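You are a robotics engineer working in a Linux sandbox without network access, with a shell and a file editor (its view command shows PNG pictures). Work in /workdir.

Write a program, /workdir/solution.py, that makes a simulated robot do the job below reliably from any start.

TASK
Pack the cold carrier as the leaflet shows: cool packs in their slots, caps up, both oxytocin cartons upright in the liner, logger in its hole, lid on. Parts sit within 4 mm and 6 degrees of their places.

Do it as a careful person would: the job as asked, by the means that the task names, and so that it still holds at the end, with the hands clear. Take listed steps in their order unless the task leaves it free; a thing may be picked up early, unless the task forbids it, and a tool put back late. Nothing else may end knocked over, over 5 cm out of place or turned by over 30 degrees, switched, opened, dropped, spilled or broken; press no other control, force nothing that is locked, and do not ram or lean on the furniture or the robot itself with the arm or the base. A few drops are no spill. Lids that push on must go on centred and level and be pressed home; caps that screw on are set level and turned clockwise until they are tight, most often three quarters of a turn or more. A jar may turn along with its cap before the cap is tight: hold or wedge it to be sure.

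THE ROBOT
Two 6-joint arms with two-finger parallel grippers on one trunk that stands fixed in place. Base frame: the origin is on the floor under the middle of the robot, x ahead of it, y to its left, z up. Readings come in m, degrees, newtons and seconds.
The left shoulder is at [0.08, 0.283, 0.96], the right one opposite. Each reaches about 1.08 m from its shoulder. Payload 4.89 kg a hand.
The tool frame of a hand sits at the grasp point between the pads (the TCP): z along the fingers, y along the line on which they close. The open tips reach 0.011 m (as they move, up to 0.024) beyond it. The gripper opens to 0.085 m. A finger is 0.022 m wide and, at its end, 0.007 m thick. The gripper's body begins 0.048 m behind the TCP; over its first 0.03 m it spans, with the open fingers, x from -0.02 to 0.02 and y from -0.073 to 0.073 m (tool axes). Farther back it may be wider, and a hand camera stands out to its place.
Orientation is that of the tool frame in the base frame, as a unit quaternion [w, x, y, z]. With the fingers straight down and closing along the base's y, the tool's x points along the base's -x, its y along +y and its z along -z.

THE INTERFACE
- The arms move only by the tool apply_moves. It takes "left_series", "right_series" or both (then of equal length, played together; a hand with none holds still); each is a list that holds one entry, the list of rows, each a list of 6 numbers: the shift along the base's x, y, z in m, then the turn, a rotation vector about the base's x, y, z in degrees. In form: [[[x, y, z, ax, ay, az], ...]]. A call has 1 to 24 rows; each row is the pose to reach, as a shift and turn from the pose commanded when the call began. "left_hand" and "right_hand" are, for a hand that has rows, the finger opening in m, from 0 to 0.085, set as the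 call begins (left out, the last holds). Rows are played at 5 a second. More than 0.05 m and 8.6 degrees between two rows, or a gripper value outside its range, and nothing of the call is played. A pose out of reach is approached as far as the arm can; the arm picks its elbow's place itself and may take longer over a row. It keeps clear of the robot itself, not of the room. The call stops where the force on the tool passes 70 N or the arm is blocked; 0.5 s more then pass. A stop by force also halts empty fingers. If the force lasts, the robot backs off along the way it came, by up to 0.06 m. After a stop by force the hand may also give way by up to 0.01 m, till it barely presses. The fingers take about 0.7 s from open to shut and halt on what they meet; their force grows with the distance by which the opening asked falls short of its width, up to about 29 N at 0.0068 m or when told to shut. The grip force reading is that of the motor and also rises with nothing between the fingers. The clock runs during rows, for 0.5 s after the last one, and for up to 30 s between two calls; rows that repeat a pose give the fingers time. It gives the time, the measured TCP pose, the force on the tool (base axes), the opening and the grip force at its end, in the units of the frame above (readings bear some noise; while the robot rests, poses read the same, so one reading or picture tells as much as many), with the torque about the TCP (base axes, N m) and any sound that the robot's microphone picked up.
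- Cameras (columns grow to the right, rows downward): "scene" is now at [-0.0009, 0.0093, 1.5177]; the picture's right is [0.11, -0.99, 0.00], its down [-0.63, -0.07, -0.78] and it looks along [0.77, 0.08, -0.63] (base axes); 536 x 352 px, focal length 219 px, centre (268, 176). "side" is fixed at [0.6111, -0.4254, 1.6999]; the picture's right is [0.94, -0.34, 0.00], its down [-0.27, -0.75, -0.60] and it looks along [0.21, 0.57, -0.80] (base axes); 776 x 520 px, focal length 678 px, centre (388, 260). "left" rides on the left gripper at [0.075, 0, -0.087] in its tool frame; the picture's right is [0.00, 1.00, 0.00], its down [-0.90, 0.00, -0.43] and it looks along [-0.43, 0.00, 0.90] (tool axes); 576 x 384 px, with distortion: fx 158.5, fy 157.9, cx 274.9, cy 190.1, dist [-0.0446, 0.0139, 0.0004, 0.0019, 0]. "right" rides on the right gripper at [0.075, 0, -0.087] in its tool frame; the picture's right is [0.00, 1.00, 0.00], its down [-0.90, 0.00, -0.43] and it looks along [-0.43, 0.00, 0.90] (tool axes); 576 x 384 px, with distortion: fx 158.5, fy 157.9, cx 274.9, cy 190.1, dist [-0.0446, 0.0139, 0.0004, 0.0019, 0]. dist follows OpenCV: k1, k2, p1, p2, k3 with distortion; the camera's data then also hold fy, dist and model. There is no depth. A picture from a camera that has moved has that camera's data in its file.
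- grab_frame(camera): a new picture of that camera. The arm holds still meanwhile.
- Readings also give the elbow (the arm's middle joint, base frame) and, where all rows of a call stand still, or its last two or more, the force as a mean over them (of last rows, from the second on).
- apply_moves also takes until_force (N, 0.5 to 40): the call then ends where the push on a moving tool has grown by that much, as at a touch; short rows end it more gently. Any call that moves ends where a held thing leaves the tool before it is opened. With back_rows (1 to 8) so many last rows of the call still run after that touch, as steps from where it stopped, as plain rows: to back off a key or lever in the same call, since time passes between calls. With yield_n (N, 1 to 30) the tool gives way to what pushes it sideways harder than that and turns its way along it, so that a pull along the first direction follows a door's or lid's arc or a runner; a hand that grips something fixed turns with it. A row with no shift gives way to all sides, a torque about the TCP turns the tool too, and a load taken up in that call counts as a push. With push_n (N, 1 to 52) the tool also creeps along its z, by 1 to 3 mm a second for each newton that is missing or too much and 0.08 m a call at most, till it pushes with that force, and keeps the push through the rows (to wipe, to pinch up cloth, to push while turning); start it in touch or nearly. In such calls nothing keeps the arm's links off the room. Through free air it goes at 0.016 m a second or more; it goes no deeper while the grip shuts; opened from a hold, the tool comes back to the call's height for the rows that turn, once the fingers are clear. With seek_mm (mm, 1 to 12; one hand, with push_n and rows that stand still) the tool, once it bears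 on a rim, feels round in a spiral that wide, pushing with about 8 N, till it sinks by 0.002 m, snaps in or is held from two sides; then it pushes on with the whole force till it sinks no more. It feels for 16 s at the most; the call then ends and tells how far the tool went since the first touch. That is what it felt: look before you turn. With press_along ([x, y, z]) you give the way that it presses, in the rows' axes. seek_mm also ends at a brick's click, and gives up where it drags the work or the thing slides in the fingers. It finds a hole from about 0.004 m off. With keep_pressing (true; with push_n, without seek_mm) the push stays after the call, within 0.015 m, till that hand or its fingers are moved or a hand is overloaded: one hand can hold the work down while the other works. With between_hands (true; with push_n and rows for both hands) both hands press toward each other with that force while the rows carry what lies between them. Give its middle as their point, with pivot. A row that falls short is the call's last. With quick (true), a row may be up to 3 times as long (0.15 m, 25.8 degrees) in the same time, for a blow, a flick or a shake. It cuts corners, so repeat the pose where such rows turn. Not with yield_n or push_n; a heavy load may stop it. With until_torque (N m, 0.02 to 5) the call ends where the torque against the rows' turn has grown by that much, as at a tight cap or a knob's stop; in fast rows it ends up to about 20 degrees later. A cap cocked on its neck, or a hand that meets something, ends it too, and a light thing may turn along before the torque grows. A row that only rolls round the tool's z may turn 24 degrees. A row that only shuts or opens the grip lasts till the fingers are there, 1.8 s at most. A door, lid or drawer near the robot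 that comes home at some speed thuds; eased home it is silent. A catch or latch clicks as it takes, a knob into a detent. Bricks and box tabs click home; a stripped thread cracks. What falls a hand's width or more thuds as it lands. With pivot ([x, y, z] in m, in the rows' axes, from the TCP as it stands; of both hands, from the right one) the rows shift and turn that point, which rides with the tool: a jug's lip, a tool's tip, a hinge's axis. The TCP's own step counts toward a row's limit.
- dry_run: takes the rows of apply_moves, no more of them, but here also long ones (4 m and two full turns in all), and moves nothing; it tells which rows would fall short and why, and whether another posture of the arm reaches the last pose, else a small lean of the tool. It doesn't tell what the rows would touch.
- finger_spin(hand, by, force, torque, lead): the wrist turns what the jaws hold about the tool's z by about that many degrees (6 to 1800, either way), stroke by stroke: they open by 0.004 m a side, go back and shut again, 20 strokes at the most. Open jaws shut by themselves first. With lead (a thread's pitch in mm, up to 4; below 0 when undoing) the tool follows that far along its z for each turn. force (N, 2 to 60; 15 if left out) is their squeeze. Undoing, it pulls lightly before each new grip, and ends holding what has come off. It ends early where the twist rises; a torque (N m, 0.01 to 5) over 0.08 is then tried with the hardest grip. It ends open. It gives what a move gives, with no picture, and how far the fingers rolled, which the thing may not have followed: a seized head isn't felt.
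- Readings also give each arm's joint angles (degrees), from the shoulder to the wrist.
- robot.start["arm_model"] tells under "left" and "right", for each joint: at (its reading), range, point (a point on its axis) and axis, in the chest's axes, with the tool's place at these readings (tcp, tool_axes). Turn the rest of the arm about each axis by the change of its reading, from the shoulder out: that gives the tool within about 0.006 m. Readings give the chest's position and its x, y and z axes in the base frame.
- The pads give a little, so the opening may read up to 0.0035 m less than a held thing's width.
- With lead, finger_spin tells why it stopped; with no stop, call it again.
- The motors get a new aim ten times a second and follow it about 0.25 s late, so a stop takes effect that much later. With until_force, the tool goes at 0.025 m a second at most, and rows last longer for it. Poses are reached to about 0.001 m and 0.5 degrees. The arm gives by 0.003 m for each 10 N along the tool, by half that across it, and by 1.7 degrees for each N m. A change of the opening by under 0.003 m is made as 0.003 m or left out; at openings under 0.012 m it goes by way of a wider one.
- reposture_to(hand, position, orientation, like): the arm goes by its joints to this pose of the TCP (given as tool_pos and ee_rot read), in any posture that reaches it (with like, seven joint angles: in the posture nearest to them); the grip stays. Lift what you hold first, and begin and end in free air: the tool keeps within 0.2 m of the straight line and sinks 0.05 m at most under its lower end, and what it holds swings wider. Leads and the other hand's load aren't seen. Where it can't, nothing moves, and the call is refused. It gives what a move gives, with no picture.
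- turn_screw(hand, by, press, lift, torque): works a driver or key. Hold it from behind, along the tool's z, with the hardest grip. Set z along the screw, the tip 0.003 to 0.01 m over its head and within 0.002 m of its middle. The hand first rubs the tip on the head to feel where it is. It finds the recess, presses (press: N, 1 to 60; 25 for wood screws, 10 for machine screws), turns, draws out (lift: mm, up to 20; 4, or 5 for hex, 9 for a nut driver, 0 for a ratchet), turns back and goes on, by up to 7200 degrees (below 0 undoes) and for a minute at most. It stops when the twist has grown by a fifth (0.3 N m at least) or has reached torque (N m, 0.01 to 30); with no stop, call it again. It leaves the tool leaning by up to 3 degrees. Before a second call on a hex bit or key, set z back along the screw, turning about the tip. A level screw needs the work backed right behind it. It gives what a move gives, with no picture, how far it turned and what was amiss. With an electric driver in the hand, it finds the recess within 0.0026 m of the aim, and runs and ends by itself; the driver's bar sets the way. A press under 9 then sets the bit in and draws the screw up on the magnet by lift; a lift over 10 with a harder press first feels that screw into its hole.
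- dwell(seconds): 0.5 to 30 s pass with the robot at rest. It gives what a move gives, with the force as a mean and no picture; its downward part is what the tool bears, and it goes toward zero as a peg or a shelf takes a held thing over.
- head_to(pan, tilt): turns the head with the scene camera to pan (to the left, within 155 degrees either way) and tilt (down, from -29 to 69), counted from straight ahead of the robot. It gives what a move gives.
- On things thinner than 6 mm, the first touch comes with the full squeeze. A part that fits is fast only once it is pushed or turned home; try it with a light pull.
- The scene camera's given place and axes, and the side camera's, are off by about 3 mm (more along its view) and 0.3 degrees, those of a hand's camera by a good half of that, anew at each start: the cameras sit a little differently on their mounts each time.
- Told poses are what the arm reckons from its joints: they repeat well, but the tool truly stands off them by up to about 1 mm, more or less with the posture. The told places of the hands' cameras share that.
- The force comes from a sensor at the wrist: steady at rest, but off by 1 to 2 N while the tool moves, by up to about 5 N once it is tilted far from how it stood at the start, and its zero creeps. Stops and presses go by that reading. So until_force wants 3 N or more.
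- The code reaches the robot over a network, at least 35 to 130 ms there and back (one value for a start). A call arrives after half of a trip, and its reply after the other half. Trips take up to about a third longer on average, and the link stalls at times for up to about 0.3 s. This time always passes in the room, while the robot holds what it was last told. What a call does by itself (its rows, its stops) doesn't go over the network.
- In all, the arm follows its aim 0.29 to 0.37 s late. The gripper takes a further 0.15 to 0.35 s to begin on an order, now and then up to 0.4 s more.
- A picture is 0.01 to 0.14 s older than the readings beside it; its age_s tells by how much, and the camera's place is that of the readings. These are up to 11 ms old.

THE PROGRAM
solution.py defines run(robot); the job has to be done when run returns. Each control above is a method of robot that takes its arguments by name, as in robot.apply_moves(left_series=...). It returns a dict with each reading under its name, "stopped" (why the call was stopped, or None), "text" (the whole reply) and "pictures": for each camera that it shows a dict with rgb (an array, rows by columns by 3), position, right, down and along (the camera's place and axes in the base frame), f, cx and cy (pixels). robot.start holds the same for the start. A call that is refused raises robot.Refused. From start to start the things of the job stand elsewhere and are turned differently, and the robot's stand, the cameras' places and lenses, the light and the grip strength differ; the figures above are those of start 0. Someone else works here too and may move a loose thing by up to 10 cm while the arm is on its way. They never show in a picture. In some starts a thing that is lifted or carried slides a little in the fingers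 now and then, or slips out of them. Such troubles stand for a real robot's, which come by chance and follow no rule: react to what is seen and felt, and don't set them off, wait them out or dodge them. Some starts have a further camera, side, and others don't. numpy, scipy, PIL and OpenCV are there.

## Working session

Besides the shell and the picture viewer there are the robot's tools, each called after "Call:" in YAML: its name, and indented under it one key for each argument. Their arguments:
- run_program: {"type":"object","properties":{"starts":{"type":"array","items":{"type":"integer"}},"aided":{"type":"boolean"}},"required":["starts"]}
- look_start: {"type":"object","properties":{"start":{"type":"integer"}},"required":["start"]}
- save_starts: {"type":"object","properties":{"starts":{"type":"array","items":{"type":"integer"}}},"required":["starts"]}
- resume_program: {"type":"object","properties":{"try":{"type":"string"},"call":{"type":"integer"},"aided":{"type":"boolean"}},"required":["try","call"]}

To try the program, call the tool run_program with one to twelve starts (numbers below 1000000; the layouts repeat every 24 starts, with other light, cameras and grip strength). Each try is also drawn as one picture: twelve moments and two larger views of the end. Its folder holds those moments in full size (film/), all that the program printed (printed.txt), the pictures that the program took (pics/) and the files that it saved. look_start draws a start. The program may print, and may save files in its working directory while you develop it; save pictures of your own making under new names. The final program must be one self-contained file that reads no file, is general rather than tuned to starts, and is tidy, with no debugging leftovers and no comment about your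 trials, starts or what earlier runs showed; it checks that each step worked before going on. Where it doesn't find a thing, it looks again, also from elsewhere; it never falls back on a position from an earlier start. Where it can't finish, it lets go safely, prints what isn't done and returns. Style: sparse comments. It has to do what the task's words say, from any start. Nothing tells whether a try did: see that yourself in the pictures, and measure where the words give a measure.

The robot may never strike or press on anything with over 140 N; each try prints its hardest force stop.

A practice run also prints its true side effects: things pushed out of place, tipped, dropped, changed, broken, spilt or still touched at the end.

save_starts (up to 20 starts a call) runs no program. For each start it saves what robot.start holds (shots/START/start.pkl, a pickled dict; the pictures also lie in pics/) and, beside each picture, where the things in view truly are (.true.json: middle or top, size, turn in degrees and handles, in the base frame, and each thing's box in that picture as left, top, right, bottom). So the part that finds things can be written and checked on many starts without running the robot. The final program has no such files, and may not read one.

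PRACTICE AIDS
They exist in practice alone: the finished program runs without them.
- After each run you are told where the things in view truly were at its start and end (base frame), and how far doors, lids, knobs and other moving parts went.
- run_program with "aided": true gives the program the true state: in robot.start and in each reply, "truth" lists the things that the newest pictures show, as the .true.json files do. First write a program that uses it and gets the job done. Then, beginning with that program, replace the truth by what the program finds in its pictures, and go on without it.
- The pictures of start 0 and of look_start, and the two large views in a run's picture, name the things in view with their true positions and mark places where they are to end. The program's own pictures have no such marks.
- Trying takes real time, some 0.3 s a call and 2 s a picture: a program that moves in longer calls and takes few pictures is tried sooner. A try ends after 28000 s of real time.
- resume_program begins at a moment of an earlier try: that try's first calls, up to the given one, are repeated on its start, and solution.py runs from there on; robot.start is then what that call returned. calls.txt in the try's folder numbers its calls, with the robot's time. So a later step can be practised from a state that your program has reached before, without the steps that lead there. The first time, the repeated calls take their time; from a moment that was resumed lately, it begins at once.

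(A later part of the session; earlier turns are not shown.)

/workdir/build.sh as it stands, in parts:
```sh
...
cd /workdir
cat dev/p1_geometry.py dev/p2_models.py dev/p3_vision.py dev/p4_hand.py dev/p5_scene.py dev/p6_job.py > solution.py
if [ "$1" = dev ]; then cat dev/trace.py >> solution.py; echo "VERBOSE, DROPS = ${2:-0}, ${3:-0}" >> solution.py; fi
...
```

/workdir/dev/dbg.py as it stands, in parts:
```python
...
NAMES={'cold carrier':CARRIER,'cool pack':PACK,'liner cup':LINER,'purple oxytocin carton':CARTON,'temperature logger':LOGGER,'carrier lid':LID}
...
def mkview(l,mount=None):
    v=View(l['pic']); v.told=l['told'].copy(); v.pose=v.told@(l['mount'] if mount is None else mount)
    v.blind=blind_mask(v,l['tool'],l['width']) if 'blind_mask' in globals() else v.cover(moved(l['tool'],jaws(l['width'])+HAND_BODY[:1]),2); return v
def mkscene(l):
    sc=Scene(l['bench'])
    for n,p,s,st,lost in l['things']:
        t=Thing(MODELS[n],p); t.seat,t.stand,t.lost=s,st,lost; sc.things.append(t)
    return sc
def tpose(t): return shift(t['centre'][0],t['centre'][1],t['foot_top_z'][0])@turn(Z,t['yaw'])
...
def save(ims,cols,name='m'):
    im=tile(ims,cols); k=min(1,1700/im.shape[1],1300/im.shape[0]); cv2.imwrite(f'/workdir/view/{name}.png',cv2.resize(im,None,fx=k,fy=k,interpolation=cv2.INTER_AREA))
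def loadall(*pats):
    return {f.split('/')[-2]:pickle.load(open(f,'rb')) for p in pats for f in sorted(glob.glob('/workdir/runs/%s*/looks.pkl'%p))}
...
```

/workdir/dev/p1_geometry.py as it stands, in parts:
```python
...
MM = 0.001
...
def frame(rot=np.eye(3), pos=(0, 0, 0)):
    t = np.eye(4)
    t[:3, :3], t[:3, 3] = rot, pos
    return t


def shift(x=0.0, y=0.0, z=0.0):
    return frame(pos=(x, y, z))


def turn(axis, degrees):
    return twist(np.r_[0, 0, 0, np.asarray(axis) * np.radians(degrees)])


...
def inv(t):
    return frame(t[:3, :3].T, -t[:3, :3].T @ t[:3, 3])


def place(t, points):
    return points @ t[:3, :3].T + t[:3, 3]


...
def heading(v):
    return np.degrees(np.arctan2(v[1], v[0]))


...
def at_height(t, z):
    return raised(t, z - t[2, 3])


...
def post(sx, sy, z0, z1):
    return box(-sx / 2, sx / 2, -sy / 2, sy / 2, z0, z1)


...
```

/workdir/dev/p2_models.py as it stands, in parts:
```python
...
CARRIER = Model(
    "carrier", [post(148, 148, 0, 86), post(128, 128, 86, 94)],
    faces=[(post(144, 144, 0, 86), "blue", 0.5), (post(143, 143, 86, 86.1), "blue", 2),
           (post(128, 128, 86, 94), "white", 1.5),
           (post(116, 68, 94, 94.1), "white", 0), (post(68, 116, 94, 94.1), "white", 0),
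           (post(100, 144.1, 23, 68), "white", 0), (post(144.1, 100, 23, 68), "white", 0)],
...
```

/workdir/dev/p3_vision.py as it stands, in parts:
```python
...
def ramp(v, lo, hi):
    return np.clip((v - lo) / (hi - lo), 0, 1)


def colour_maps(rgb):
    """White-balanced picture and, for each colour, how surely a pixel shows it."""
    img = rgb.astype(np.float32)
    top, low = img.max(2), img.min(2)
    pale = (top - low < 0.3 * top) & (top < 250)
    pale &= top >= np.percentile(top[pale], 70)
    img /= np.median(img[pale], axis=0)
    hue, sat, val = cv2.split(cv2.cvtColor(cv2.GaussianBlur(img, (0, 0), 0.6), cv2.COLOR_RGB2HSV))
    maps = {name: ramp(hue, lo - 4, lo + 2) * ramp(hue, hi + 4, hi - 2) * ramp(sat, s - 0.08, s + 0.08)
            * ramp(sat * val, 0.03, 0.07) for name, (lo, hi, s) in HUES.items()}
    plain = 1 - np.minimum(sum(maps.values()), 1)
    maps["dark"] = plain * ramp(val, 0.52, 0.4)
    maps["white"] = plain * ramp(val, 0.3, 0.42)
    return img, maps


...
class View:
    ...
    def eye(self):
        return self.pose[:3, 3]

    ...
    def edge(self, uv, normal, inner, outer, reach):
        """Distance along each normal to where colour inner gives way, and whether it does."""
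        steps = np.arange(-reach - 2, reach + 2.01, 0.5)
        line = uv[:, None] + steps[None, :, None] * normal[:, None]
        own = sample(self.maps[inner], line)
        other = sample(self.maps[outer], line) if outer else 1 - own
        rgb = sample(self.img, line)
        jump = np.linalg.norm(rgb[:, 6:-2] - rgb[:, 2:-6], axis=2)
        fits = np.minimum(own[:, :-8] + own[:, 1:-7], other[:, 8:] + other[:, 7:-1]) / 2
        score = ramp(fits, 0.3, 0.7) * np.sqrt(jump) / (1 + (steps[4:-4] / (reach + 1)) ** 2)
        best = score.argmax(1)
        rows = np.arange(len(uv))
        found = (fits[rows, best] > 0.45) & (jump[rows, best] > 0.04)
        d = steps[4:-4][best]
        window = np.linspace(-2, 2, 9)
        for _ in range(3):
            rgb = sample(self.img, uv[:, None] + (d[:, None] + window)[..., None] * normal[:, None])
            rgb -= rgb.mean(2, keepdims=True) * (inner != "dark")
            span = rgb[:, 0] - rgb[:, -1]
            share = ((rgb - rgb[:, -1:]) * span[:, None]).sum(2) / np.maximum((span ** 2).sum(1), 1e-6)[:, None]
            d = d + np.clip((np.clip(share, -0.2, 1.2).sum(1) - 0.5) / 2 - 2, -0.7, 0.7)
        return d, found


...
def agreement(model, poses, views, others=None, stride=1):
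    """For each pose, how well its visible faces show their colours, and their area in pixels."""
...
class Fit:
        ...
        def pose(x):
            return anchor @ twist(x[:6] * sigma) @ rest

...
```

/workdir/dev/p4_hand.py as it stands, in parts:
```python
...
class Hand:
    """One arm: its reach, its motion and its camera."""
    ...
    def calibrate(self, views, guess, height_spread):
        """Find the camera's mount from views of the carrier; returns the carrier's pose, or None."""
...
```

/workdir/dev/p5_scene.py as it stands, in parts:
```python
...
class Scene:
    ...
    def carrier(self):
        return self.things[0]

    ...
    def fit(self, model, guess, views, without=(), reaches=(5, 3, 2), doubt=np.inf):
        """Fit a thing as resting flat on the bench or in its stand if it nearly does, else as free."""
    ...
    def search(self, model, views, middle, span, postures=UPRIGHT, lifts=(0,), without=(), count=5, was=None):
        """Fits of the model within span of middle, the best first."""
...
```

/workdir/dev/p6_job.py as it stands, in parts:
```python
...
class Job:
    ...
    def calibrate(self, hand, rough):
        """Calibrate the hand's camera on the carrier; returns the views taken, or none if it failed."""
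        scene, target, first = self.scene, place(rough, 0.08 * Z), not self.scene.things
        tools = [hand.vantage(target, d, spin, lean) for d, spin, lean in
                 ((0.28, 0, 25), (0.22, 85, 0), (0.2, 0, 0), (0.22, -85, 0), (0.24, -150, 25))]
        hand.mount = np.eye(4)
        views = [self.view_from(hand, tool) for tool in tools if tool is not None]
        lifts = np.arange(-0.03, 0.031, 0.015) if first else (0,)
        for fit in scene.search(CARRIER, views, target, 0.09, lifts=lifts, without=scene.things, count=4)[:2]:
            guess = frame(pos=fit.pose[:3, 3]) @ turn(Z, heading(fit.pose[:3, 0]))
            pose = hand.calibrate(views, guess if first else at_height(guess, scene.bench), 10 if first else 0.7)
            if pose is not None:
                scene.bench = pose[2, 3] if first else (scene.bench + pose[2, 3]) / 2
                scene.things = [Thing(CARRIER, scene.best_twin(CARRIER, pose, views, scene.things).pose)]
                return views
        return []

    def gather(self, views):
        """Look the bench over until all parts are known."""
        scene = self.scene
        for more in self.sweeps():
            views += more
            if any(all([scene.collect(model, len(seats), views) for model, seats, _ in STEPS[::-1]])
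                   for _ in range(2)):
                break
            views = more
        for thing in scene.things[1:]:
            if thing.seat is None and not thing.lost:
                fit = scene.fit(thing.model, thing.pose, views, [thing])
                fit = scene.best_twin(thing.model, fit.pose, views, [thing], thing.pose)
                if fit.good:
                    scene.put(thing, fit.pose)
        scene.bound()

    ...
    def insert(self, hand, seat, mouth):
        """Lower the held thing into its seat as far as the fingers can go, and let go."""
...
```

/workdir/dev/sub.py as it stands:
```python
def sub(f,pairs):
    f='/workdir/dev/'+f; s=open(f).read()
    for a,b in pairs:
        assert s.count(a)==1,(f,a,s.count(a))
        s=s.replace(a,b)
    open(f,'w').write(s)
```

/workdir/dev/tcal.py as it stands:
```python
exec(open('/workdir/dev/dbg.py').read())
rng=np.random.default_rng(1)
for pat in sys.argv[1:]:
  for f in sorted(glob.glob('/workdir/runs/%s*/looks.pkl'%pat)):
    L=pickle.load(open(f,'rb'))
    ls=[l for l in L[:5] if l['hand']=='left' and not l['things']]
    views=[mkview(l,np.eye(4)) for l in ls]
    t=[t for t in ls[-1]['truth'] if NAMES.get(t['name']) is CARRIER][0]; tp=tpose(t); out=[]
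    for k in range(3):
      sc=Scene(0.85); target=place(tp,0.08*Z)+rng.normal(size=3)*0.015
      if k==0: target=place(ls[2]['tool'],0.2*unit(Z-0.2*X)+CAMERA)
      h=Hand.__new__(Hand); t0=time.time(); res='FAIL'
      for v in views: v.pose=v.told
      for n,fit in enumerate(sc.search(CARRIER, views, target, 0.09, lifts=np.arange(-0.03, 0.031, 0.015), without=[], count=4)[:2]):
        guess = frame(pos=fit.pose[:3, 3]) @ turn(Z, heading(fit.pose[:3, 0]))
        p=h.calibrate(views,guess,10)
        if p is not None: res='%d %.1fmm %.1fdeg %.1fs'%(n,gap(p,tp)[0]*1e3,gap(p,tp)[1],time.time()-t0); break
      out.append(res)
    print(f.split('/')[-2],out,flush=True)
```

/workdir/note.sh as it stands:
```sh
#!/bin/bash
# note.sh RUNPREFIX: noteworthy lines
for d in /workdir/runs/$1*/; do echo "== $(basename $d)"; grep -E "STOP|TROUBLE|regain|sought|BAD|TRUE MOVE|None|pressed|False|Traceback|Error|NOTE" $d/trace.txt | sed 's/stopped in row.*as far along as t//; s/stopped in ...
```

Call:
run_program:
  starts: [22,10,25,26,29,30]
  aided: true

```text
start 22: the program ran to its end; ended at 183 s after 86 calls; force stops 0; side effects: none; picture: runs/016_start22/film.png
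truly, at the start (base frame, m): cold carrier middle [0.747, 0.07, 0.897], turned -102.0 degrees; cool pack middle [0.709, 0.252, 0.907], turned -89.0 degrees; cool pack middle [0.761, 0.252, 0.907], turned -89.0 degrees; cool pack middle [0.813, 0.253, 0.907], turned -89.0 degrees; cool pack middle [0.865, 0.253, 0.907], turned -89.0 degrees; liner cup middle [0.707, -0.09, 0.893], turned -73.0 degrees; purple oxytocin carton middle [0.76, -0.169, 0.9], turned 2.0 degrees; purple oxytocin carton middle [0.793, -0.078, 0.9], turned -104.0 degrees; temperature logger middle [0.88, 0.052, 0.896], turned -95.0 degrees; carrier lid middle [0.933, -0.078, 0.886], turned -98.0 degrees; cool pack stand middle [0.787, 0.252, 0.862], turned -89.0 degrees
truly, at the end (base frame, m): cold carrier middle [0.747, 0.07, 0.897], turned -102.0 degrees; cool pack middle [0.709, 0.252, 0.907], turned -89.0 degrees; cool pack middle [0.761, 0.252, 0.907], turned -89.0 degrees; cool pack middle [0.813, 0.253, 0.907], turned -89.0 degrees; cool pack middle [0.865, 0.253, 0.907], turned -89.0 degrees; liner cup middle [0.707, -0.09, 0.893], turned -73.0 degrees; purple oxytocin carton middle [0.76, -0.169, 0.9], turned 2.0 degrees; purple oxytocin carton middle [0.793, -0.078, 0.9], turned -104.0 degrees; temperature logger middle [0.88, 0.052, 0.896], turned -95.0 degrees; carrier lid middle [0.933, -0.078, 0.886], turned -98.0 degrees; cool pack stand middle [0.787, 0.252, 0.862], turned -89.0 degrees
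Not done (the carrier wasn't found); still to pack: cool pack, liner, carton, logger, lid

start 10: the program ran to its end; ended at 1132 s after 412 calls; force stops 0; side effects: none; picture: runs/016_start10/film.png
truly, at the start (base frame, m): cold carrier middle [0.759, 0.08, 0.897], turned -87.0 degrees; cool pack middle [0.716, 0.22, 0.907], turned -79.0 degrees; cool pack middle [0.767, 0.23, 0.907], turned -79.0 degrees; cool pack middle [0.818, 0.24, 0.907], turned -79.0 degrees; cool pack middle [0.869, 0.25, 0.907], turned -79.0 degrees; liner cup middle [0.697, -0.076, 0.893], turned -100.0 degrees; purple oxytocin carton middle [0.742, -0.173, 0.9], turned 18.0 degrees; purple oxytocin carton middle [0.782, -0.099, 0.9], turned -73.0 degrees; temperature logger middle [0.929, 0.071, 0.896], turned -107.0 degrees; carrier lid middle [0.922, -0.116, 0.886], turned -88.0 degrees; cool pack stand middle [0.792, 0.235, 0.862], turned -79.0 degrees
truly, at the end (base frame, m): cold carrier middle [0.76, 0.08, 0.897], turned -87.0 degrees; cool pack middle [0.758, 0.127, 0.917], turned -177.0 degrees; cool pack middle [0.712, 0.078, 0.917], turned -88.0 degrees; cool pack middle [0.762, 0.034, 0.917], turned -177.0 degrees; cool pack middle [0.806, 0.083, 0.917], turned -87.0 degrees; liner cup middle [0.697, -0.076, 0.893], turned -100.0 degrees; purple oxytocin carton middle [0.742, -0.173, 0.9], turned 18.0 degrees; purple oxytocin carton middle [0.782, -0.099, 0.9], turned -73.0 degrees; temperature logger middle [0.887, 0.007, 0.892], turned -48.0 degrees; carrier lid middle [0.922, -0.116, 0.886], turned -88.0 degrees
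Trying again: the cool pack has left the fingers
Trying again: the cool pack can't be gripped
Trying again: the cool pack can't be gripped
Trying again: the cool pack can't be gripped
Trying again: the cool pack can't be gripped
Trying again: the cool pack isn't between the fingers
Not done (a cool pack wouldn't go in); still to pack: cool pack, liner, carton, logger, lid

start 25: the program ran to its end; ended at 562 s after 221 calls; force stops 0; side effects: none; picture: runs/016_start25/film.png
truly, at the start (base frame, m): cold carrier middle [0.758, 0.058, 0.897], turned -84.0 degrees; cool pack middle [0.713, 0.252, 0.907], turned -102.0 degrees; cool pack middle [0.764, 0.241, 0.907], turned -102.0 degrees; cool pack middle [0.815, 0.23, 0.907], turned -102.0 degrees; cool pack middle [0.866, 0.219, 0.907], turned -102.0 degrees; liner cup middle [0.712, -0.087, 0.893], turned -100.0 degrees; purple oxytocin carton middle [0.699, -0.192, 0.9], turned 3.0 degrees; purple oxytocin carton middle [0.788, -0.101, 0.9], turned -79.0 degrees; temperature logger middle [0.951, 0.152, 0.896], turned -72.0 degrees; carrier lid middle [0.932, -0.079, 0.886], turned -88.0 degrees
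truly, at the end (base frame, m): cold carrier middle [0.758, 0.058, 0.897], turned -83.0 degrees; cool pack middle [0.711, 0.053, 0.917], turned -83.0 degrees; cool pack middle [0.753, 0.105, 0.917], turned -174.0 degrees; cool pack middle [0.897, 0.11, 0.86], turned 43.0 degrees; cool pack middle [0.804, 0.064, 0.917], turned -84.0 degrees; liner cup middle [0.712, -0.087, 0.893], turned -100.0 degrees; purple oxytocin carton middle [0.699, -0.192, 0.9], turned 3.0 degrees; purple oxytocin carton middle [0.788, -0.101, 0.9], turned -79.0 degrees; temperature logger middle [0.708, 0.174, 0.892], turned -102.0 degrees; carrier lid middle [0.949, -0.099, 0.886], turned -59.0 degrees
Trying again: the cool pack has left the fingers
Trying again: the cool pack can't be gripped
Trying again: the cool pack can't be gripped
Trying again: the cool pack can't be gripped
Trying again: the cool pack can't be gripped
Trying again: the cool pack can't be gripped
Trying again: the cool pack can't be gripped
Trying again: the cool pack can't be gripped
Trying again: the cool pack can't be gripped
Trying again: the cool pack can't be gripped
Trying again: the cool pack can't be gripped
Trying again: the cool pack can't be gripped
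Trying again: the cool pack can't be gripped
Not done (a cool pack wouldn't go in); still to pack: cool pack, liner, carton, logger, lid

start 26: the program ran to its end; ended at 902 s after 275 calls; force stops 0; side effects: none; picture: runs/016_start26/film.png
truly, at the start (base frame, m): cold carrier middle [0.748, 0.095, 0.897], turned -74.0 degrees; cool pack middle [0.688, 0.245, 0.907], turned -84.0 degrees; cool pack middle [0.74, 0.25, 0.907], turned -84.0 degrees; cool pack middle [0.791, 0.256, 0.907], turned -84.0 degrees; cool pack middle [0.843, 0.261, 0.907], turned -84.0 degrees; liner cup middle [0.716, -0.06, 0.893], turned -101.0 degrees; purple oxytocin carton middle [0.781, -0.167, 0.9], turned 16.0 degrees; purple oxytocin carton middle [0.804, -0.091, 0.9], turned -101.0 degrees; temperature logger middle [0.938, 0.118, 0.896], turned -110.0 degrees; carrier lid middle [0.936, -0.008, 0.886], turned -96.0 degrees
truly, at the end (base frame, m): cold carrier middle [0.748, 0.095, 0.897], turned -74.0 degrees; cool pack middle [0.794, 0.108, 0.917], turned -73.0 degrees; cool pack middle [0.703, 0.082, 0.917], turned -73.0 degrees; cool pack middle [0.761, 0.049, 0.917], turned -164.0 degrees; cool pack middle [0.736, 0.14, 0.917], turned -164.0 degrees; liner cup middle [0.748, 0.095, 0.907], turned -164.0 degrees; purple oxytocin carton middle [0.733, 0.091, 0.918], turned -74.0 degrees; purple oxytocin carton middle [0.763, 0.098, 0.918], turned -73.0 degrees; temperature logger middle [0.832, 0.137, 0.859], turned -163.0 degrees; carrier lid middle [0.867, -0.059, 0.886], turned -64.0 degrees; cool pack stand middle [0.766, 0.253, 0.862], turned -84.0 degrees
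Trying again: the logger has left the fingers
Trying again: the lid has left the fingers
Trying again: the logger can't be gripped
Trying again: the logger can't be gripped
Trying again: the logger can't be gripped
Trying again: the logger can't be gripped
Trying again: the logger can't be gripped
Trying again: the logger can't be gripped
Trying again: the logger can't be gripped
Trying again: the logger can't be gripped
Trying again: the logger can't be gripped
Trying again: the logger can't be gripped
Trying again: the logger can't be gripped
Not done (a logger wouldn't go in); still to pack: logger, lid

start 29: the program ran to its end; ended at 1309 s after 427 calls; force stops 0; side effects: none; picture: runs/016_start29/film.png
truly, at the start (base frame, m): cold carrier middle [0.74, 0.062, 0.897], turned -82.0 degrees; cool pack middle [0.694, 0.22, 0.907], turned -86.0 degrees; cool pack middle [0.746, 0.223, 0.907], turned -86.0 degrees; cool pack middle [0.798, 0.226, 0.907], turned -86.0 degrees; cool pack middle [0.85, 0.23, 0.907], turned -86.0 degrees; liner cup middle [0.709, -0.092, 0.893], turned -73.0 degrees; purple oxytocin carton middle [0.776, -0.171, 0.9], turned 18.0 degrees; purple oxytocin carton middle [0.794, -0.071, 0.9], turned -88.0 degrees; temperature logger middle [0.919, 0.232, 0.896], turned -59.0 degrees; carrier lid middle [0.921, -0.084, 0.886], turned -87.0 degrees; cool pack stand middle [0.772, 0.225, 0.862], turned -86.0 degrees
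truly, at the end (base frame, m): cold carrier middle [0.74, 0.062, 0.897], turned -82.0 degrees; cool pack middle [0.787, 0.068, 0.917], turned -82.0 degrees; cool pack middle [0.723, 0.07, 0.915], turned -123.0 degrees; cool pack middle [0.925, 0.168, 0.882], turned -180.0 degrees; cool pack middle [0.738, 0.051, 0.914], turned -125.0 degrees; liner cup middle [0.716, -0.084, 0.893], turned -73.0 degrees; purple oxytocin carton middle [0.776, -0.171, 0.9], turned 18.0 degrees; purple oxytocin carton middle [0.795, -0.084, 0.9], turned -88.0 degrees; temperature logger middle [0.919, 0.232, 0.896], turned -59.0 degrees; carrier lid middle [0.921, -0.084, 0.886], turned -87.0 degrees; cool pack stand middle [0.772, 0.225, 0.862], turned -86.0 degrees
Trying again: the cool pack has left the fingers
Trying again: the cool pack has left the fingers
Trying again: the cool pack doesn't come to rest over its seat
Trying again: the cool pack doesn't come to rest over its seat
Trying again: the cool pack wasn't found
Trying again: the cool pack can't be gripped
Trying again: the cool pack can't be gripped
Not done (a cool pack wouldn't go in); still to pack: cool pack, liner, carton, logger, lid

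start 30: the program ran to its end; ended at 570 s after 240 calls; force stops 0; side effects: none; picture: runs/016_start30/film.png
truly, at the start (base frame, m): cold carrier middle [0.752, 0.092, 0.897], turned -82.0 degrees; cool pack middle [0.684, 0.252, 0.907], turned -94.0 degrees; cool pack middle [0.736, 0.249, 0.907], turned -94.0 degrees; cool pack middle [0.788, 0.245, 0.907], turned -94.0 degrees; cool pack middle [0.84, 0.241, 0.907], turned -94.0 degrees; liner cup middle [0.737, -0.051, 0.893], turned -92.0 degrees; purple oxytocin carton middle [0.714, -0.176, 0.9], turned -15.0 degrees; purple oxytocin carton middle [0.805, -0.1, 0.9], turned -90.0 degrees; temperature logger middle [0.911, 0.189, 0.896], turned -72.0 degrees; carrier lid middle [0.914, -0.108, 0.886], turned -87.0 degrees; cool pack stand middle [0.762, 0.247, 0.862], turned -94.0 degrees
truly, at the end (base frame, m): cold carrier middle [0.753, 0.092, 0.897], turned -82.0 degrees; cool pack middle [0.799, 0.099, 0.917], turned -82.0 degrees; cool pack middle [0.986, 0.219, 0.86], turned -29.0 degrees; cool pack middle [0.706, 0.085, 0.917], turned -83.0 degrees; cool pack middle [0.76, 0.045, 0.917], turned -172.0 degrees; liner cup middle [0.737, -0.051, 0.893], turned -92.0 degrees; purple oxytocin carton middle [0.714, -0.176, 0.9], turned -15.0 degrees; purple oxytocin carton middle [0.805, -0.1, 0.9], turned -90.0 degrees; temperature logger middle [0.889, 0.133, 0.892], turned -68.0 degrees; carrier lid middle [0.914, -0.108, 0.886], turned -87.0 degrees; cool pack stand middle [0.762, 0.247, 0.862], turned -94.0 degrees
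Trying again: the cool pack has left the fingers
Trying again: the cool pack has left the fingers
Trying again: the cool pack can't be gripped
Trying again: the cool pack can't be gripped
Trying again: the cool pack can't be gripped
Trying again: the cool pack can't be gripped
Trying again: the cool pack can't be gripped
Trying again: the cool pack can't be gripped
Trying again: the cool pack can't be gripped
Trying again: the cool pack can't be gripped
Trying again: the cool pack can't be gripped
Trying again: the cool pack can't be gripped
Trying again: the cool pack can't be gripped
Trying again: the cool pack can't be gripped
Not done (a cool pack wouldn't go in); still to pack: cool pack, liner, carton, logger, lid
```

```bash
cd /workdir; cut -c1-200 runs/016_start22/trace.txt; for s in 10 25 26 29 30; do ./note.sh 016_start$s 170 | grep -v "TRUE MOVE" | grep -v "seated.*False\|sought\|collect" | head -22; done
```

```text
   22 #13 calib left [-0.  -0.4 -0.4] [0.03, 0.09, 0.42] ('0.8483', 'err [ 0.5  0.7 -1.7] yaw -0.1 tilt 0.1/0')
   50 #25 calib right [1.8 2.4 3. ] [0.42, -0.05, -0.07] None
   50 #25 calib right [1.6 2.5 2.8] [0.42, 0.0, -0.08] None
   74 #37 calib right [ 3.1  5.6 -3.7] [-0.0, -0.42, 0.05] None
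   74 #37 calib right [ 2.1  4.3 -1.7] [-0.02, 0.03, 0.07] None
   99 #48 calib right [-0.3  1.7 -9. ] [0.15, -0.03, -0.13] None
   99 #48 calib right [ 0.3 -0.4 -1.8] [0.06, -0.06, -0.05] None
  125 #61 calib right [4.4 2.5 3. ] [0.52, -0.84, -0.25] None
  125 #61 calib right [ 0.9  3.5 -3.7] [-0.38, -0.11, -0.13] None
  150 #72 calib right [-0.1  5.  -5.9] [-0.3, 0.06, -0.05] None
  150 #72 calib right [-1.   2.8  0.2] [-0.2, 0.04, 0.13] None
  176 #85 calib right [ 0.1 -2.1  4.2] [-0.14, -0.04, -0.03] None
  176 #85 calib right [ 1.4 -3.8 -2.9] [-0.13, -0.22, -0.11] None
  183 #86 end
== 016_start10
   95 #41 NOTE INJECT drop cool pack 2 5
   98 #43 TROUBLE the cool pack has left the fingers
  110 #50   regain cool pack True 3.8s [0.605, 0.247, 0.854] err [-0.9  3.3 -4.1] yaw 0.3 tilt 91.4/90 ['0.96/1.00', '0.93/0.91', '0.93/0.89', '0.93/0.89']
  110 #50 fetched cool pack None
  247 #113    STOP left  F [0.2, -0.4, 0.9] w 0.064 z 0.8731 
  252 #117 NOTE set down [0.889, 0.2, 0.86] tilt 90
  252 #117 fetched cool pack None
  286 #129    STOP left  F [0.3, 0.3, 0.9] w 0.0179 z 0.932 
  291 #133 NOTE set down [0.889, 0.007, 0.85] tilt 0
  291 #133 fetched cool pack None
  291 #133 TROUBLE the cool pack can't be gripped
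  308 #141   regain cool pack True 3.0s [0.89, 0.146, 0.859] err [ 0.7  0.9 -0.5] yaw 0.4 tilt 90.0/90 ['0.98/0.96', '0.98/0.96', '0.98/0.96', '0.98/0.95']
  308 #141 fetched cool pack None
  308 #141 TROUBLE the cool pack can't be gripped
  327 #148   regain cool pack True 3.4s [0.89, 0.146, 0.859] err [ 0.6  1.  -0.5] yaw 0.3 tilt 90.0/90 ['0.98/0.95', '0.98/0.95', '0.98/0.95', '0.98/0.95']
  327 #148 fetched cool pack None
  327 #148 TROUBLE the cool pack can't be gripped
  347 #155   regain cool pack True 3.3s [0.89, 0.146, 0.86] err [ 0.6  0.8 -0.3] yaw 0.5 tilt 90.0/90 ['0.98/0.92', '0.98/0.92', '0.98/0.91', '0.98/0.91']
  347 #155 fetched cool pack None
  347 #155 TROUBLE the cool pack can't be gripped
  367 #162   regain cool pack True 3.3s [0.89, 0.154, 0.86] err [ 0.7  8.6 -0.4] yaw 0.4 tilt 90.0/90 ['0.98/0.94', '0.98/0.94', '0.98/0.94', '0.98/0.94']
== 016_start25
  154 #75 NOTE INJECT drop cool pack 3 6
  157 #77 TROUBLE the cool pack has left the fingers
  169 #84   regain cool pack False 15.9s [0.805, 0.063, 1.039] err [ 51.9 -42.3 121.9] yaw -89.9 tilt 0.2/0 ['0.85/0.30', '0.85/0.29', '0.84/0.28', '0.83/0.28']
  202 #94   regain cool pack True 26.1s [0.899, 0.11, 0.86] err [ 1.5 -0.3  0.3] yaw 0.0 tilt 90.0/90 ['0.95/1.00', '0.89/1.00', '0.89/0.98', '0.88/0.98']
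  202 #94 fetched cool pack None
  289 #122    STOP left  F [-0.2, -0.1, -1.4] w 0.0176 z 0.9346 
  294 #126 NOTE set down [0.709, 0.173, 0.85] tilt 0
  294 #126 fetched cool pack None
  326 #138    STOP right F [-1.0, -0.5, 0.8] w 0.07 z 0.9209 
  331 #142 NOTE set down [0.949, -0.097, 0.85] tilt 0
  331 #142 fetched cool pack None
  331 #142 TROUBLE the cool pack can't be gripped
  351 #150   regain cool pack True 2.9s [0.898, 0.11, 0.861] err [0.9 0.1 0.9] yaw -0.3 tilt 90.0/90 ['0.98/0.95', '0.96/0.96', '0.96/0.96', '0.98/0.94']
  351 #150 fetched cool pack None
  351 #150 TROUBLE the cool pack can't be gripped
  371 #157   regain cool pack True 5.1s [0.898, 0.11, 0.861] err [0.9 0.  0.6] yaw -0.3 tilt 90.0/90 ['0.98/0.97', '0.98/0.97', '0.96/0.98', '0.96/0.98']
  371 #157 fetched cool pack None
  371 #157 TROUBLE the cool pack can't be gripped
  391 #164   regain cool pack True 3.0s [0.898, 0.11, 0.86] err [0.9 0.1 0.5] yaw -0.3 tilt 90.0/90 ['0.98/0.97', '0.98/0.96', '0.96/0.97', '0.96/0.97']
  391 #164 fetched cool pack None
  391 #164 TROUBLE the cool pack can't be gripped
== 016_start26
  330 #163 NOTE INJECT drop logger 2 8
  334 #165    STOP left  F [0.3, -0.9, -0.5] w 0.0295 z 1.0721 heard: thud
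  334 #165 TROUBLE the logger has left the fingers
  347 #172   regain logger True 16.8s [0.832, 0.138, 0.858] err [-0.1  1.5 -0.7] yaw -0.3 tilt 90.0/90 ['0.86/0.74', '0.86/0.68', '0.85/0.62', '0.85/0.51']
  347 #172 fetched logger None
  392 #179    STOP left stopped in row 5 (left hand): the held thing left the tool; the commanded pose is now the measured one F [-0.5, -0.9, -0.9] w 0.0607 z 1.0016 
  394 #180 TROUBLE the lid has left the fingers
  411 #188   regain lid True 8.9s [0.937, -0.009, 0.886] err [ 0.5 -0.5  0.4] yaw 0.2 tilt 0.0/0 ['0.94/1.00', '0.94/1.00', '0.94/0.99', '0.95/0.97']
  411 #188 fetched logger None
  463 #199    STOP right F [-0.2, 1.0, 0.8] w 0.0701 z 0.9181 
  468 #203 NOTE set down [0.867, -0.059, 0.85] tilt 0
  468 #203 fetched logger None
  468 #203 TROUBLE the logger can't be gripped
  507 #211   regain logger True 2.1s [0.832, 0.139, 0.858] err [-0.2  1.6 -1.1] yaw 0.3 tilt 90.0/90 ['0.94/0.75', '0.94/0.75', '0.94/0.74', '0.94/0.72']
  507 #211 fetched logger None
  507 #211 TROUBLE the logger can't be gripped
  546 #218   regain logger True 17.4s [0.832, 0.139, 0.856] err [-0.5  1.7 -2.7] yaw -0.5 tilt 85.7/90 ['0.95/0.76', '0.94/0.76', '0.91/0.78', '0.94/0.74']
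  546 #218 fetched logger None
  546 #218 TROUBLE the logger can't be gripped
  590 #225   regain logger True 18.5s [0.832, 0.139, 0.855] err [-0.3  1.6 -3.6] yaw 0.4 tilt 88.0/90 ['0.92/0.78', '0.95/0.73', '0.92/0.76', '0.94/0.73']
  590 #225 fetched logger None
== 016_start29
  100 #41 NOTE INJECT drop cool pack 1 6
  103 #43    STOP left  F [-0.3, -0.3, 0.2] w 0.076 z 1.0696 heard: thud
  103 #43 TROUBLE the cool pack has left the fingers
  115 #50   regain cool pack True 2.8s [0.715, 0.189, 0.928] err [0.5 0.8 0.5] yaw -0.3 tilt 0.6/0 ['0.87/0.93', '0.84/0.91', '0.88/0.84', '0.88/0.83']
  162 #74 NOTE INJECT drop cool pack 4 6
  165 #76 TROUBLE the cool pack has left the fingers
  178 #83   regain cool pack True 2.8s [0.817, 0.246, 0.907] err [19.  20.5 -0.4] yaw 89.8 tilt 0.0/0 ['0.97/1.00', '0.96/1.00', '0.96/1.00', '0.93/1.00']
  178 #83 fetched cool pack None
  206 #94    STOP left h F [-0.1, 0.4, 0.5] w 0.02 z 1.062 
  209 #97    STOP left h F [-0.6, -0.1, 1.2] w 0.02 z 1.0619 
  211 #100    STOP left h F [-0.5, 0.0, 1.3] w 0.02 z 1.0619 
  214 #103    STOP left h F [-0.5, 0.4, 1.3] w 0.02 z 1.0618 
  216 #106    STOP left h F [-0.4, 0.2, 1.2] w 0.02 z 1.0618 
  218 #108 TROUBLE the cool pack doesn't come to rest over its seat
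  222 #110    STOP left h F [-0.5, 0.1, 1.0] w 0.02 z 1.0616 
  237 #119   regain cool pack True 23.3s [0.79, 0.117, 0.977] err [-0.7 -0.6  1.3] yaw -12.6 tilt 90.3/90 ['0.94/1.00', '0.96/0.97', '0.96/0.90', '0.95/0.79']
  237 #119 fetched cool pack None
  263 #121   measure cool pack d 0.24 fill 0.25 sup 0.31 n 8 BAD err [-33.   16.4  -0. ] yaw -88.3 tilt 0.0/0
  263 #121   regain cool pack False 0.2s [0.817, 0.246, 0.907] err [-33.   16.5  -0.4] yaw 89.8 tilt 0.0/0 ['0.96/1.00', '0.92/1.00', '0.92/0.50', '0.86/0.00']
  277 #129   regain cool pack True 16.2s [0.795, 0.131, 0.991] err [ 4.3 13.1 15. ] yaw 35.4 tilt 159.9/90 ['0.99/1.00', '0.96/1.00', '0.98/0.79', '0.95/0.77']
  277 #129 fetched cool pack None
== 016_start30
  125 #58 NOTE INJECT drop cool pack 4 6
  129 #60 TROUBLE the cool pack has left the fingers
  141 #67   regain cool pack True 3.4s [0.829, 0.252, 0.881] err [-10.7  11.  -25.9] yaw 35.2 tilt 90.0/0 ['0.93/0.97', '0.76/1.00', '0.81/0.88', '0.80/0.88']
  141 #67 fetched cool pack None
  218 #103   measure cool pack d 0.21 fill 0.11 sup 0.00 n 0 BAD err [ 30.3 153.  -35.9] yaw 23.2 tilt 90.0/0
  218 #103   regain cool pack False 0.0s [0.829, 0.252, 0.881] err [ 30.3 153.  -35.9] yaw 23.2 tilt 90.0/0 []
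  233 #111   regain cool pack False 18.5s [0.829, 0.252, 0.881] err [ 30.3 153.  -35.9] yaw 23.2 tilt 90.0/0 ['0.85/0.62', '0.85/0.52', '0.84/0.43', '0.86/0.41']
  270 #121   regain cool pack True 40.0s [0.755, 0.095, 0.927] err [  5.3 -21.3  10.3] yaw 1.5 tilt 139.3/0 ['0.95/1.00', '0.93/1.00', '0.96/0.91', '0.99/0.86']
  316 #130   held NOTE slid fill 0.79 sup 0.48 n 22 BAD sur 2 ev 16/25 loose [-3.2  0.6 -2.2] [-0.5 28.8  0.7] took [-3.2  0.6 -2.2] 6 err [ 2.3 -0.8  2.7] yaw 3.1 tilt 1
  321 #133    STOP left stopped in row 1 (left hand): the held thing left the tool; the commanded pose is now the measured one F [1.0, 0.3, 0.9] w 0.0112 z 1.0299 
  322 #134 TROUBLE the cool pack has left the fingers
  340 #143   regain cool pack True 3.1s [0.987, 0.219, 0.859] err [ 1.2  0.1 -0.8] yaw -0.0 tilt 90.0/90 ['0.96/1.00', '0.96/1.00', '0.96/1.00', '0.96/1.00']
  340 #143 fetched cool pack None
  348 #145   measure logger d 0.20 fill 0.11 sup 0.00 n 0 BAD err [  5.3 -52.9  -0.9] yaw -0.1 tilt 0.0/0
  348 #145   regain logger True 0.2s [0.908, 0.241, 0.895] err [ 0.5 -0.1 -0.7] yaw -0.4 tilt 0.0/0 ['0.93/0.96', '0.92/0.93', '0.88/0.96', '0.57/0.22']
  374 #157    STOP left  F [-0.3, 1.2, 2.0] w 0.018 z 0.9348 
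  379 #161 NOTE set down [0.889, 0.132, 0.849] tilt 0
  379 #161 fetched cool pack None
  379 #161 TROUBLE the cool pack can't be gripped
  394 #169   regain cool pack True 2.9s [0.982, 0.212, 0.859] err [-3.6 -7.3 -1.2] yaw 0.1 tilt 90.0/90 ['0.99/1.00', '0.99/1.00', '0.99/1.00', '0.98/1.00']
  394 #169 fetched cool pack None
```

```bash
cd /workdir && grep -H "left the tool" runs/01[2-6]*/trace.txt | sed 's/stopped in //; s/: the held thing.*measured one//; s/runs.//; s/.trace.txt//' | cut -c1-120; cat > /tmp/a.py <<'E'
exec(open('/workdir/dev/dbg.py').read())
L=loadall('016_start22')
ls=L['016_start22'][5:10]; views=[mkview(l,np.eye(4)) for l in ls]; sc=mkscene(ls[0])
h=Hand.__new__(Hand); 
tp=tpose([t for t in ls[-1]['truth'] if NAMES.get(t['name']) is CARRIER][0])
gs=[f.pose for f in sc.search(CARRIER, views, place(sc.carrier.pose,0.08*Z), 0.09, lifts=(0,), without=sc.things, count=4)]
for g in gs+[sc.carrier.pose]:
    for v in views: v.pose=v.told
    guess = frame(pos=g[:3, 3]) @ turn(Z, heading(g[:3, 0]))
    p=h.calibrate(views,at_height(guess,sc.bench),0.7); print((g-tp)[:3,3]*1e3,heading((inv(tp)@g)[:3,0]),p is not None,h.mount[:3,3]*1e3)
E
python /tmp/a.py
```

```text
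013_start4:  374 #197    STOP right row 9 (right hand) F [0.3, 0.2, -0.7] w 0.0612 z 1.0531 heard: thud
013_start7:   91 #43    STOP left row 5 (left hand) F [-0.4, 0.1, -0.4] w 0.0551 z 1.0179 
013_start7:  231 #126    STOP left row 5 (left hand) F [0.0, 0.2, -0.2] w 0.0562 z 1.0217 
014_start13:  217 #109    STOP left row 6 (left hand) F [-0.3, 1.1, -0.4] w 0.0569 z 1.037 
014_start13:  329 #165    STOP right row 9 (right hand) F [0.3, 0.3, 0.6] w 0.0484 z 1.0844 heard: thud
014_start13:  534 #234    STOP right row 9 (right hand) F [0.6, 1.5, 1.0] w 0.0452 z 1.0845 heard: thud
014_start13:  771 #322    STOP right row 7 (right hand) F [-1.6, -0.3, -0.8] w 0.0612 z 1.0342 
015_start21:  256 #128    STOP right row 11 (right hand) F [0.4, 0.1, 0.3] w 0.0475 z 1.0864 heard: thud
015_start21:  405 #195    STOP right row 5 (right hand) F [0.4, 0.9, -0.1] w 0.0611 z 1.0103 
015_start3:   92 #41    STOP left row 5 (left hand) F [-0.4, 0.6, 0.4] w 0.0551 z 1.0184 
015_start3:  120 #56    STOP left row 5 (left hand) F [-0.3, 0.0, 0.5] w 0.0551 z 1.0269 
015_start3:  429 #219    STOP right row 9 (right hand) F [2.3, 0.5, 0.6] w 0.0612 z 1.0566 
016_start26:  392 #179    STOP left row 5 (left hand) F [-0.5, -0.9, -0.9] w 0.0607 z 1.0016 
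016_start30:  321 #133    STOP left row 1 (left hand) F [1.0, 0.3, 0.9] w 0.0112 z 1.0299 
[33.82 -7.46  0.16] -0.2531872584624545 False [1.76 2.39 2.95]
[ 47.47 -10.46   0.16] -0.27261808849507996 False [1.64 2.53 2.84]
[ 60.17 -13.31   0.15] 89.63977953769795 False [1.81 2.49 2.99]
[ 75.33 -16.43   0.03] -0.05140776405191494 False [1.62 2.57 2.65]
[ 0.58  0.6  -1.65] -0.05726270117737806 True [1.84 1.07 3.18]
```

```bash
cd /workdir && cat > /tmp/a.py <<'E'
exec(open('/workdir/dev/dbg.py').read())
L=loadall('016_start22')
ls=L['016_start22'][5:10]; views=[mkview(l,np.eye(4)) for l in ls]; sc=mkscene(ls[0])
for d in range(-12,80,6):
    p=sc.carrier.pose@shift(y=d*MM); print(d,agreement(CARRIER,[p],views).T,[round(agreement(CARRIER,[p],[v])[0,0],2) for v in views])
ims=[np.hstack([np.clip(v.img*200,0,255).astype(np.uint8)[...,::-1],cv2.cvtColor((v.maps['blue']*255).astype(np.uint8),cv2.COLOR_GRAY2BGR),cv2.cvtColor((v.maps['white']*255).astype(np.uint8),cv2.COLOR_GRAY2BGR)]) for v in views[:3]]
save(ims,1)
import collections; print(collections.Counter(CARRIER.colours))
E
python /tmp/a.py
```

```text
-12 [[    0.65 32230.41]] [np.float64(0.63), np.float64(0.65), np.float64(0.62), np.float64(0.66), np.float64(0.66)]
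-6 [[    0.74 31838.22]] [np.float64(0.74), np.float64(0.66), np.float64(0.71), np.float64(0.77), np.float64(0.8)]
0 [[    0.74 31404.68]] [np.float64(0.78), np.float64(0.69), np.float64(0.72), np.float64(0.77), np.float64(0.76)]
6 [[    0.68 30936.96]] [np.float64(0.67), np.float64(0.73), np.float64(0.63), np.float64(0.68), np.float64(0.68)]
12 [[    0.63 30447.57]] [np.float64(0.65), np.float64(0.6), np.float64(0.61), np.float64(0.65), np.float64(0.64)]
18 [[    0.61 29974.16]] [np.float64(0.66), np.float64(0.56), np.float64(0.58), np.float64(0.63), np.float64(0.63)]
24 [[    0.61 29517.22]] [np.float64(0.64), np.float64(0.54), np.float64(0.6), np.float64(0.66), np.float64(0.61)]
30 [[    0.61 29102.9 ]] [np.float64(0.63), np.float64(0.58), np.float64(0.63), np.float64(0.63), np.float64(0.6)]
36 [[    0.6  28668.34]] [np.float64(0.62), np.float64(0.54), np.float64(0.62), np.float64(0.62), np.float64(0.58)]
42 [[    0.62 28209.63]] [np.float64(0.62), np.float64(0.61), np.float64(0.62), np.float64(0.65), np.float64(0.58)]
48 [[    0.62 27728.85]] [np.float64(0.62), np.float64(0.63), np.float64(0.64), np.float64(0.62), np.float64(0.57)]
54 [[    0.61 27228.14]] [np.float64(0.62), np.float64(0.58), np.float64(0.63), np.float64(0.64), np.float64(0.57)]
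60 [[    0.61 26709.65]] [np.float64(0.61), np.float64(0.57), np.float64(0.61), np.float64(0.66), np.float64(0.6)]
66 [[    0.61 26036.97]] [np.float64(0.61), np.float64(0.59), np.float64(0.59), np.float64(0.66), np.float64(0.59)]
72 [[    0.61 25318.32]] [np.float64(0.6), np.float64(0.6), np.float64(0.59), np.float64(0.66), np.float64(0.6)]
78 [[    0.6  24709.91]] [np.float64(0.59), np.float64(0.63), np.float64(0.58), np.float64(0.61), np.float64(0.56)]
Counter({np.str_('blue'): 112, np.str_('white'): 48})
```

View /workdir/view/m.png

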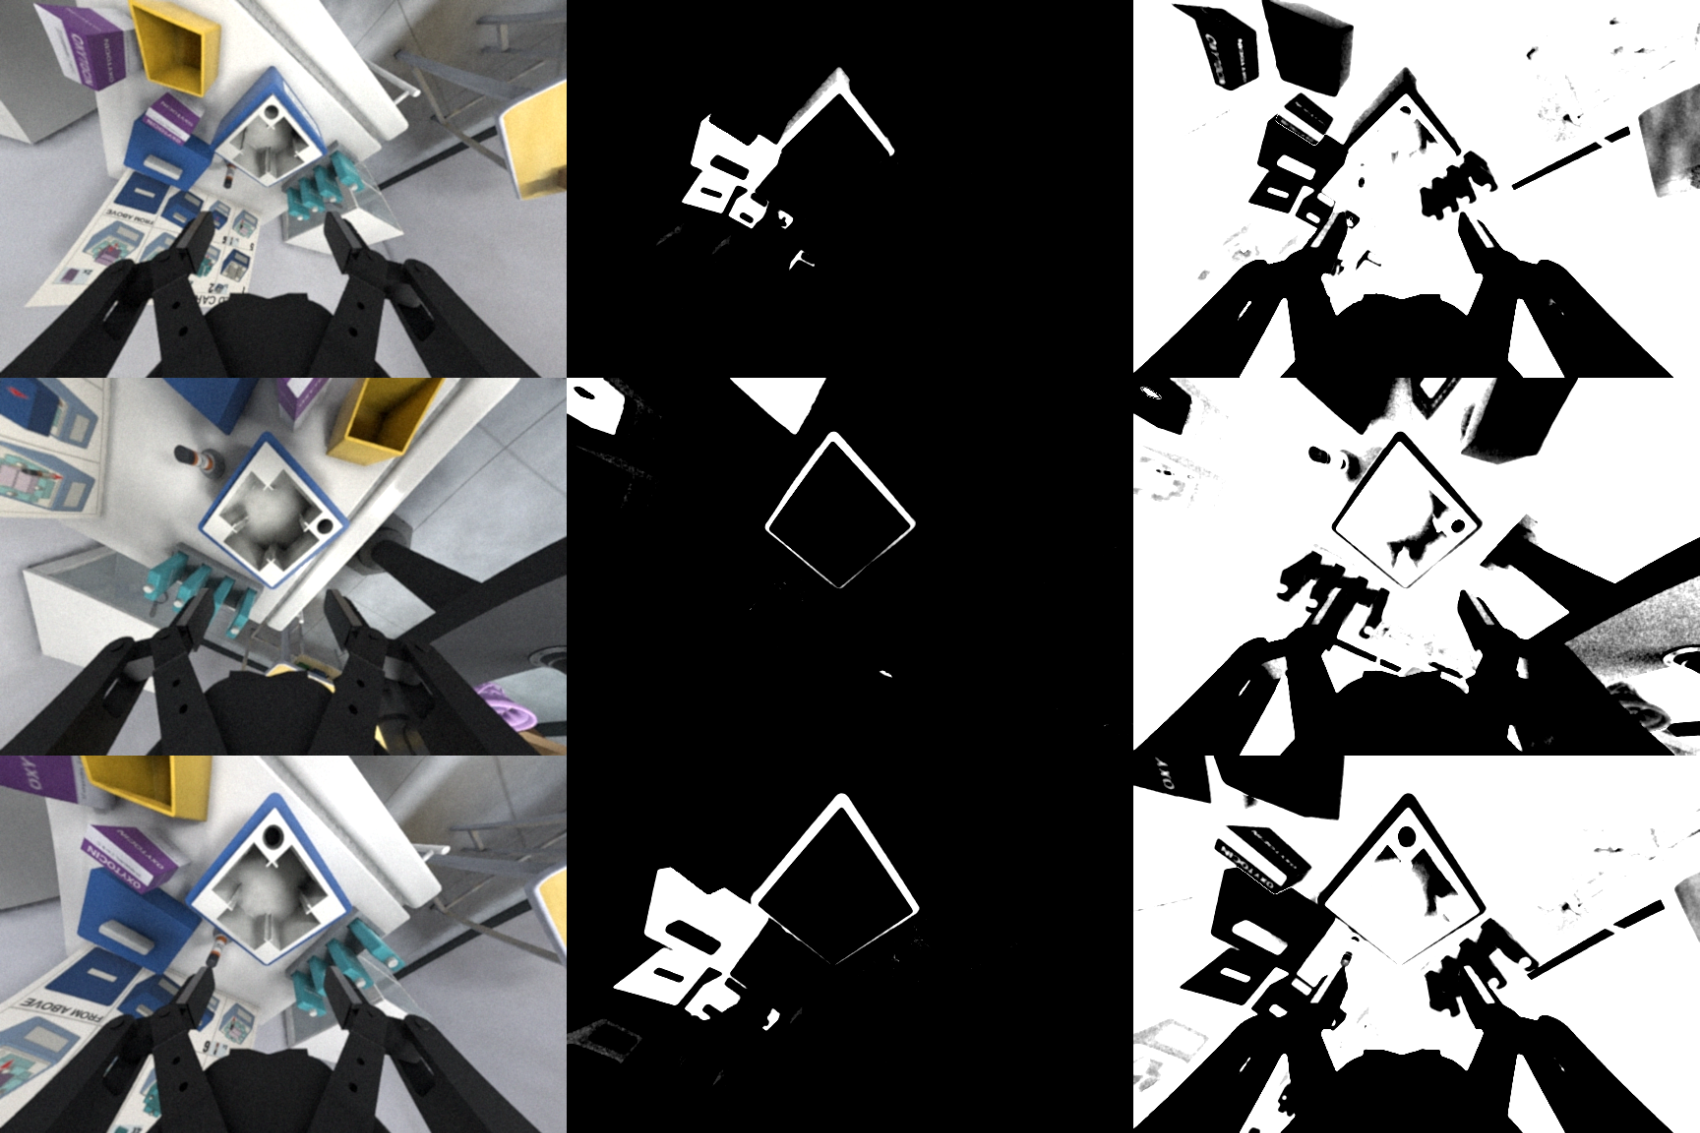

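```bash
cd /workdir && cat > /tmp/e.py <<'E'
import sys; sys.path.insert(0,'/workdir/dev')
from sub import sub
sub('p3_vision.py',[
('''    maps["white"] = plain * ramp(val, 0.3, 0.42)
''','''    maps["white"] = plain * ramp(val, 0.3, 0.42)
    maps["near blue"] = cv2.dilate(maps["blue"], np.ones((7, 7), np.uint8))
''')])
sub('p2_models.py',[('''(post(143, 143, 86, 86.1), "blue", 2),''','''(post(143, 143, 86, 86.1), "near blue", 3),''')])
sub('p6_job.py',[
('''        for fit in scene.search(CARRIER, views, target, 0.09, lifts=lifts, without=scene.things, count=4)[:2]:
            guess = frame(pos=fit.pose[:3, 3]) @ turn(Z, heading(fit.pose[:3, 0]))
''','''        fits = scene.search(CARRIER, views, target, 0.09, lifts=lifts, without=scene.things, count=6)
        for guess in [thing.pose for thing in scene.things + fits[:3]]:
            guess = frame(pos=guess[:3, 3]) @ turn(Z, heading(guess[:3, 0]))
''')])
E
python /tmp/e.py; sed -i 's/count=4/count=6/' dev/tcal.py; python - <<'E'
s=open('/workdir/dev/tcal.py').read()
s=s.replace("    ls=[l for l in L[:5] if l['hand']=='left' and not l['things']]\n","    ls=[l for l in L[:5] if l['hand']=='left' and not l['things']] if not RIGHT else [l for l in L if l['hand']=='right'][:5]\n").replace("rng=np","RIGHT=sys.argv.pop(1)=='r'\nrng=np").replace("range(3)","range(2)")
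s=s.replace("    print(f.split('/')[-2],out,flush=True)","    if any(o[0]!='0' or float(o.split()[2][:-3])>2 for o in out): print(f.split('/')[-2],out,flush=True)")
open('/workdir/dev/tcal.py','w').write(s)
E
(python dev/tcal.py l 014 015 016 > /tmp/c1.txt 2>&1 &  python dev/tcal.py r 014 015 016 > /tmp/c2.txt 2>&1; wait); cat /tmp/c1.txt; echo; cat /tmp/c2.txt; cat dev/tplan.py
```

```text
014_start5 ['0 0.6mm 0.3deg 3.1s', '0 0.6mm 89.7deg 3.2s']

import sys,pickle,glob,json,time
for f in ['p1_geometry','p2_models','p3_vision','p4_hand','p5_scene']: exec(open(f'/workdir/dev/{f}.py').read())
np.set_printoptions(precision=3,suppress=True,linewidth=200)
NAMES={'cold carrier':CARRIER,'cool pack':PACK,'liner cup':LINER,'purple oxytocin carton':CARTON,'temperature logger':LOGGER,'carrier lid':LID}
def truth_scene(n):
    sc=Scene(0.85); T={}
    for f in glob.glob(f'/workdir/shots/{n}/pics/*.true.json'):
        for t in json.load(open(f))['things']:
            if t['name'] in NAMES: T[(t['name'],round(t['centre'][0],2),round(t['centre'][1],2))]=t
    for t in sorted(T.values(),key=lambda t:t['name']!='cold carrier'):
        p=shift(t['centre'][0],t['centre'][1],t['foot_top_z'][0])@turn(Z,t['yaw'])
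        sc.things.append(Thing(NAMES[t['name']],p)); sc.put(sc.things[-1],p)
    sc.bound(); return sc
class R: pass
if __name__=='__main__':
  for n in map(int,sys.argv[1:]):
    r=R(); r.start=pickle.load(open(f'/workdir/shots/{n}/start.pkl','rb')); hands=[Hand(r,h) for h in('left','right')]
    sc=truth_scene(n); print('start',n,len(sc.things),[(round(h.posture(h.pose)[1],1),r.start[h.name+'_joint angles'][6]) for h in hands])
    for model,seats,mouth in STEPS:
        seats=list(seats)
        for th in sorted(sc.all(model),key=lambda t:t.pose[0,3]):
            turns=range(0,360,30) if model is LOGGER else range(0,360,min(model.symmetry,180))
            G=[(i,s@turn(Z,a),3*(model is CARTON and a>0)) for i,s in enumerate(seats) for a in turns]
            t0=time.time(); p=plan(sc,hands,th,[(sc.carrier.pose@s,c) for i,s,c in G],0.045,grips(model))
            if p is None: print('  ',model.name,'NO PLAN'); i,s=0,seats[0]
            else:
                i,s,c=G[p.index]; a=th.pose@p.grip.tool; b=sc.carrier.pose@s@p.grip.tool; ob=sc.obstacles(th)
                print('   %-9s %-5s cost %4.1f w%2.0f open %2.0f tcp %s tilt %3.0f roll %4.0f %4.0f str %.2f room %4.1f drop %2.0f seat %s c%d %.1fs'%(model.name,p.hand.name,p.cost,p.grip.width/MM,p.opening/MM,np.round(p.grip.tool[:3,3]/MM),np.degrees(np.arcsin(-p.grip.tool[2,0])),p.hand.posture(a)[1],p.hand.posture(b)[1],p.hand.posture(a)[0],ob.distance(place(a,hand_points(p.opening,p.grip.width))).min()/MM,release_height(b,p.grip.width,ob)/MM,np.round(s[:2,3]/MM),c,time.time()-t0))
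            seats.pop(i); th.seat=s; sc.put(sc.carrier,sc.carrier.pose)
```

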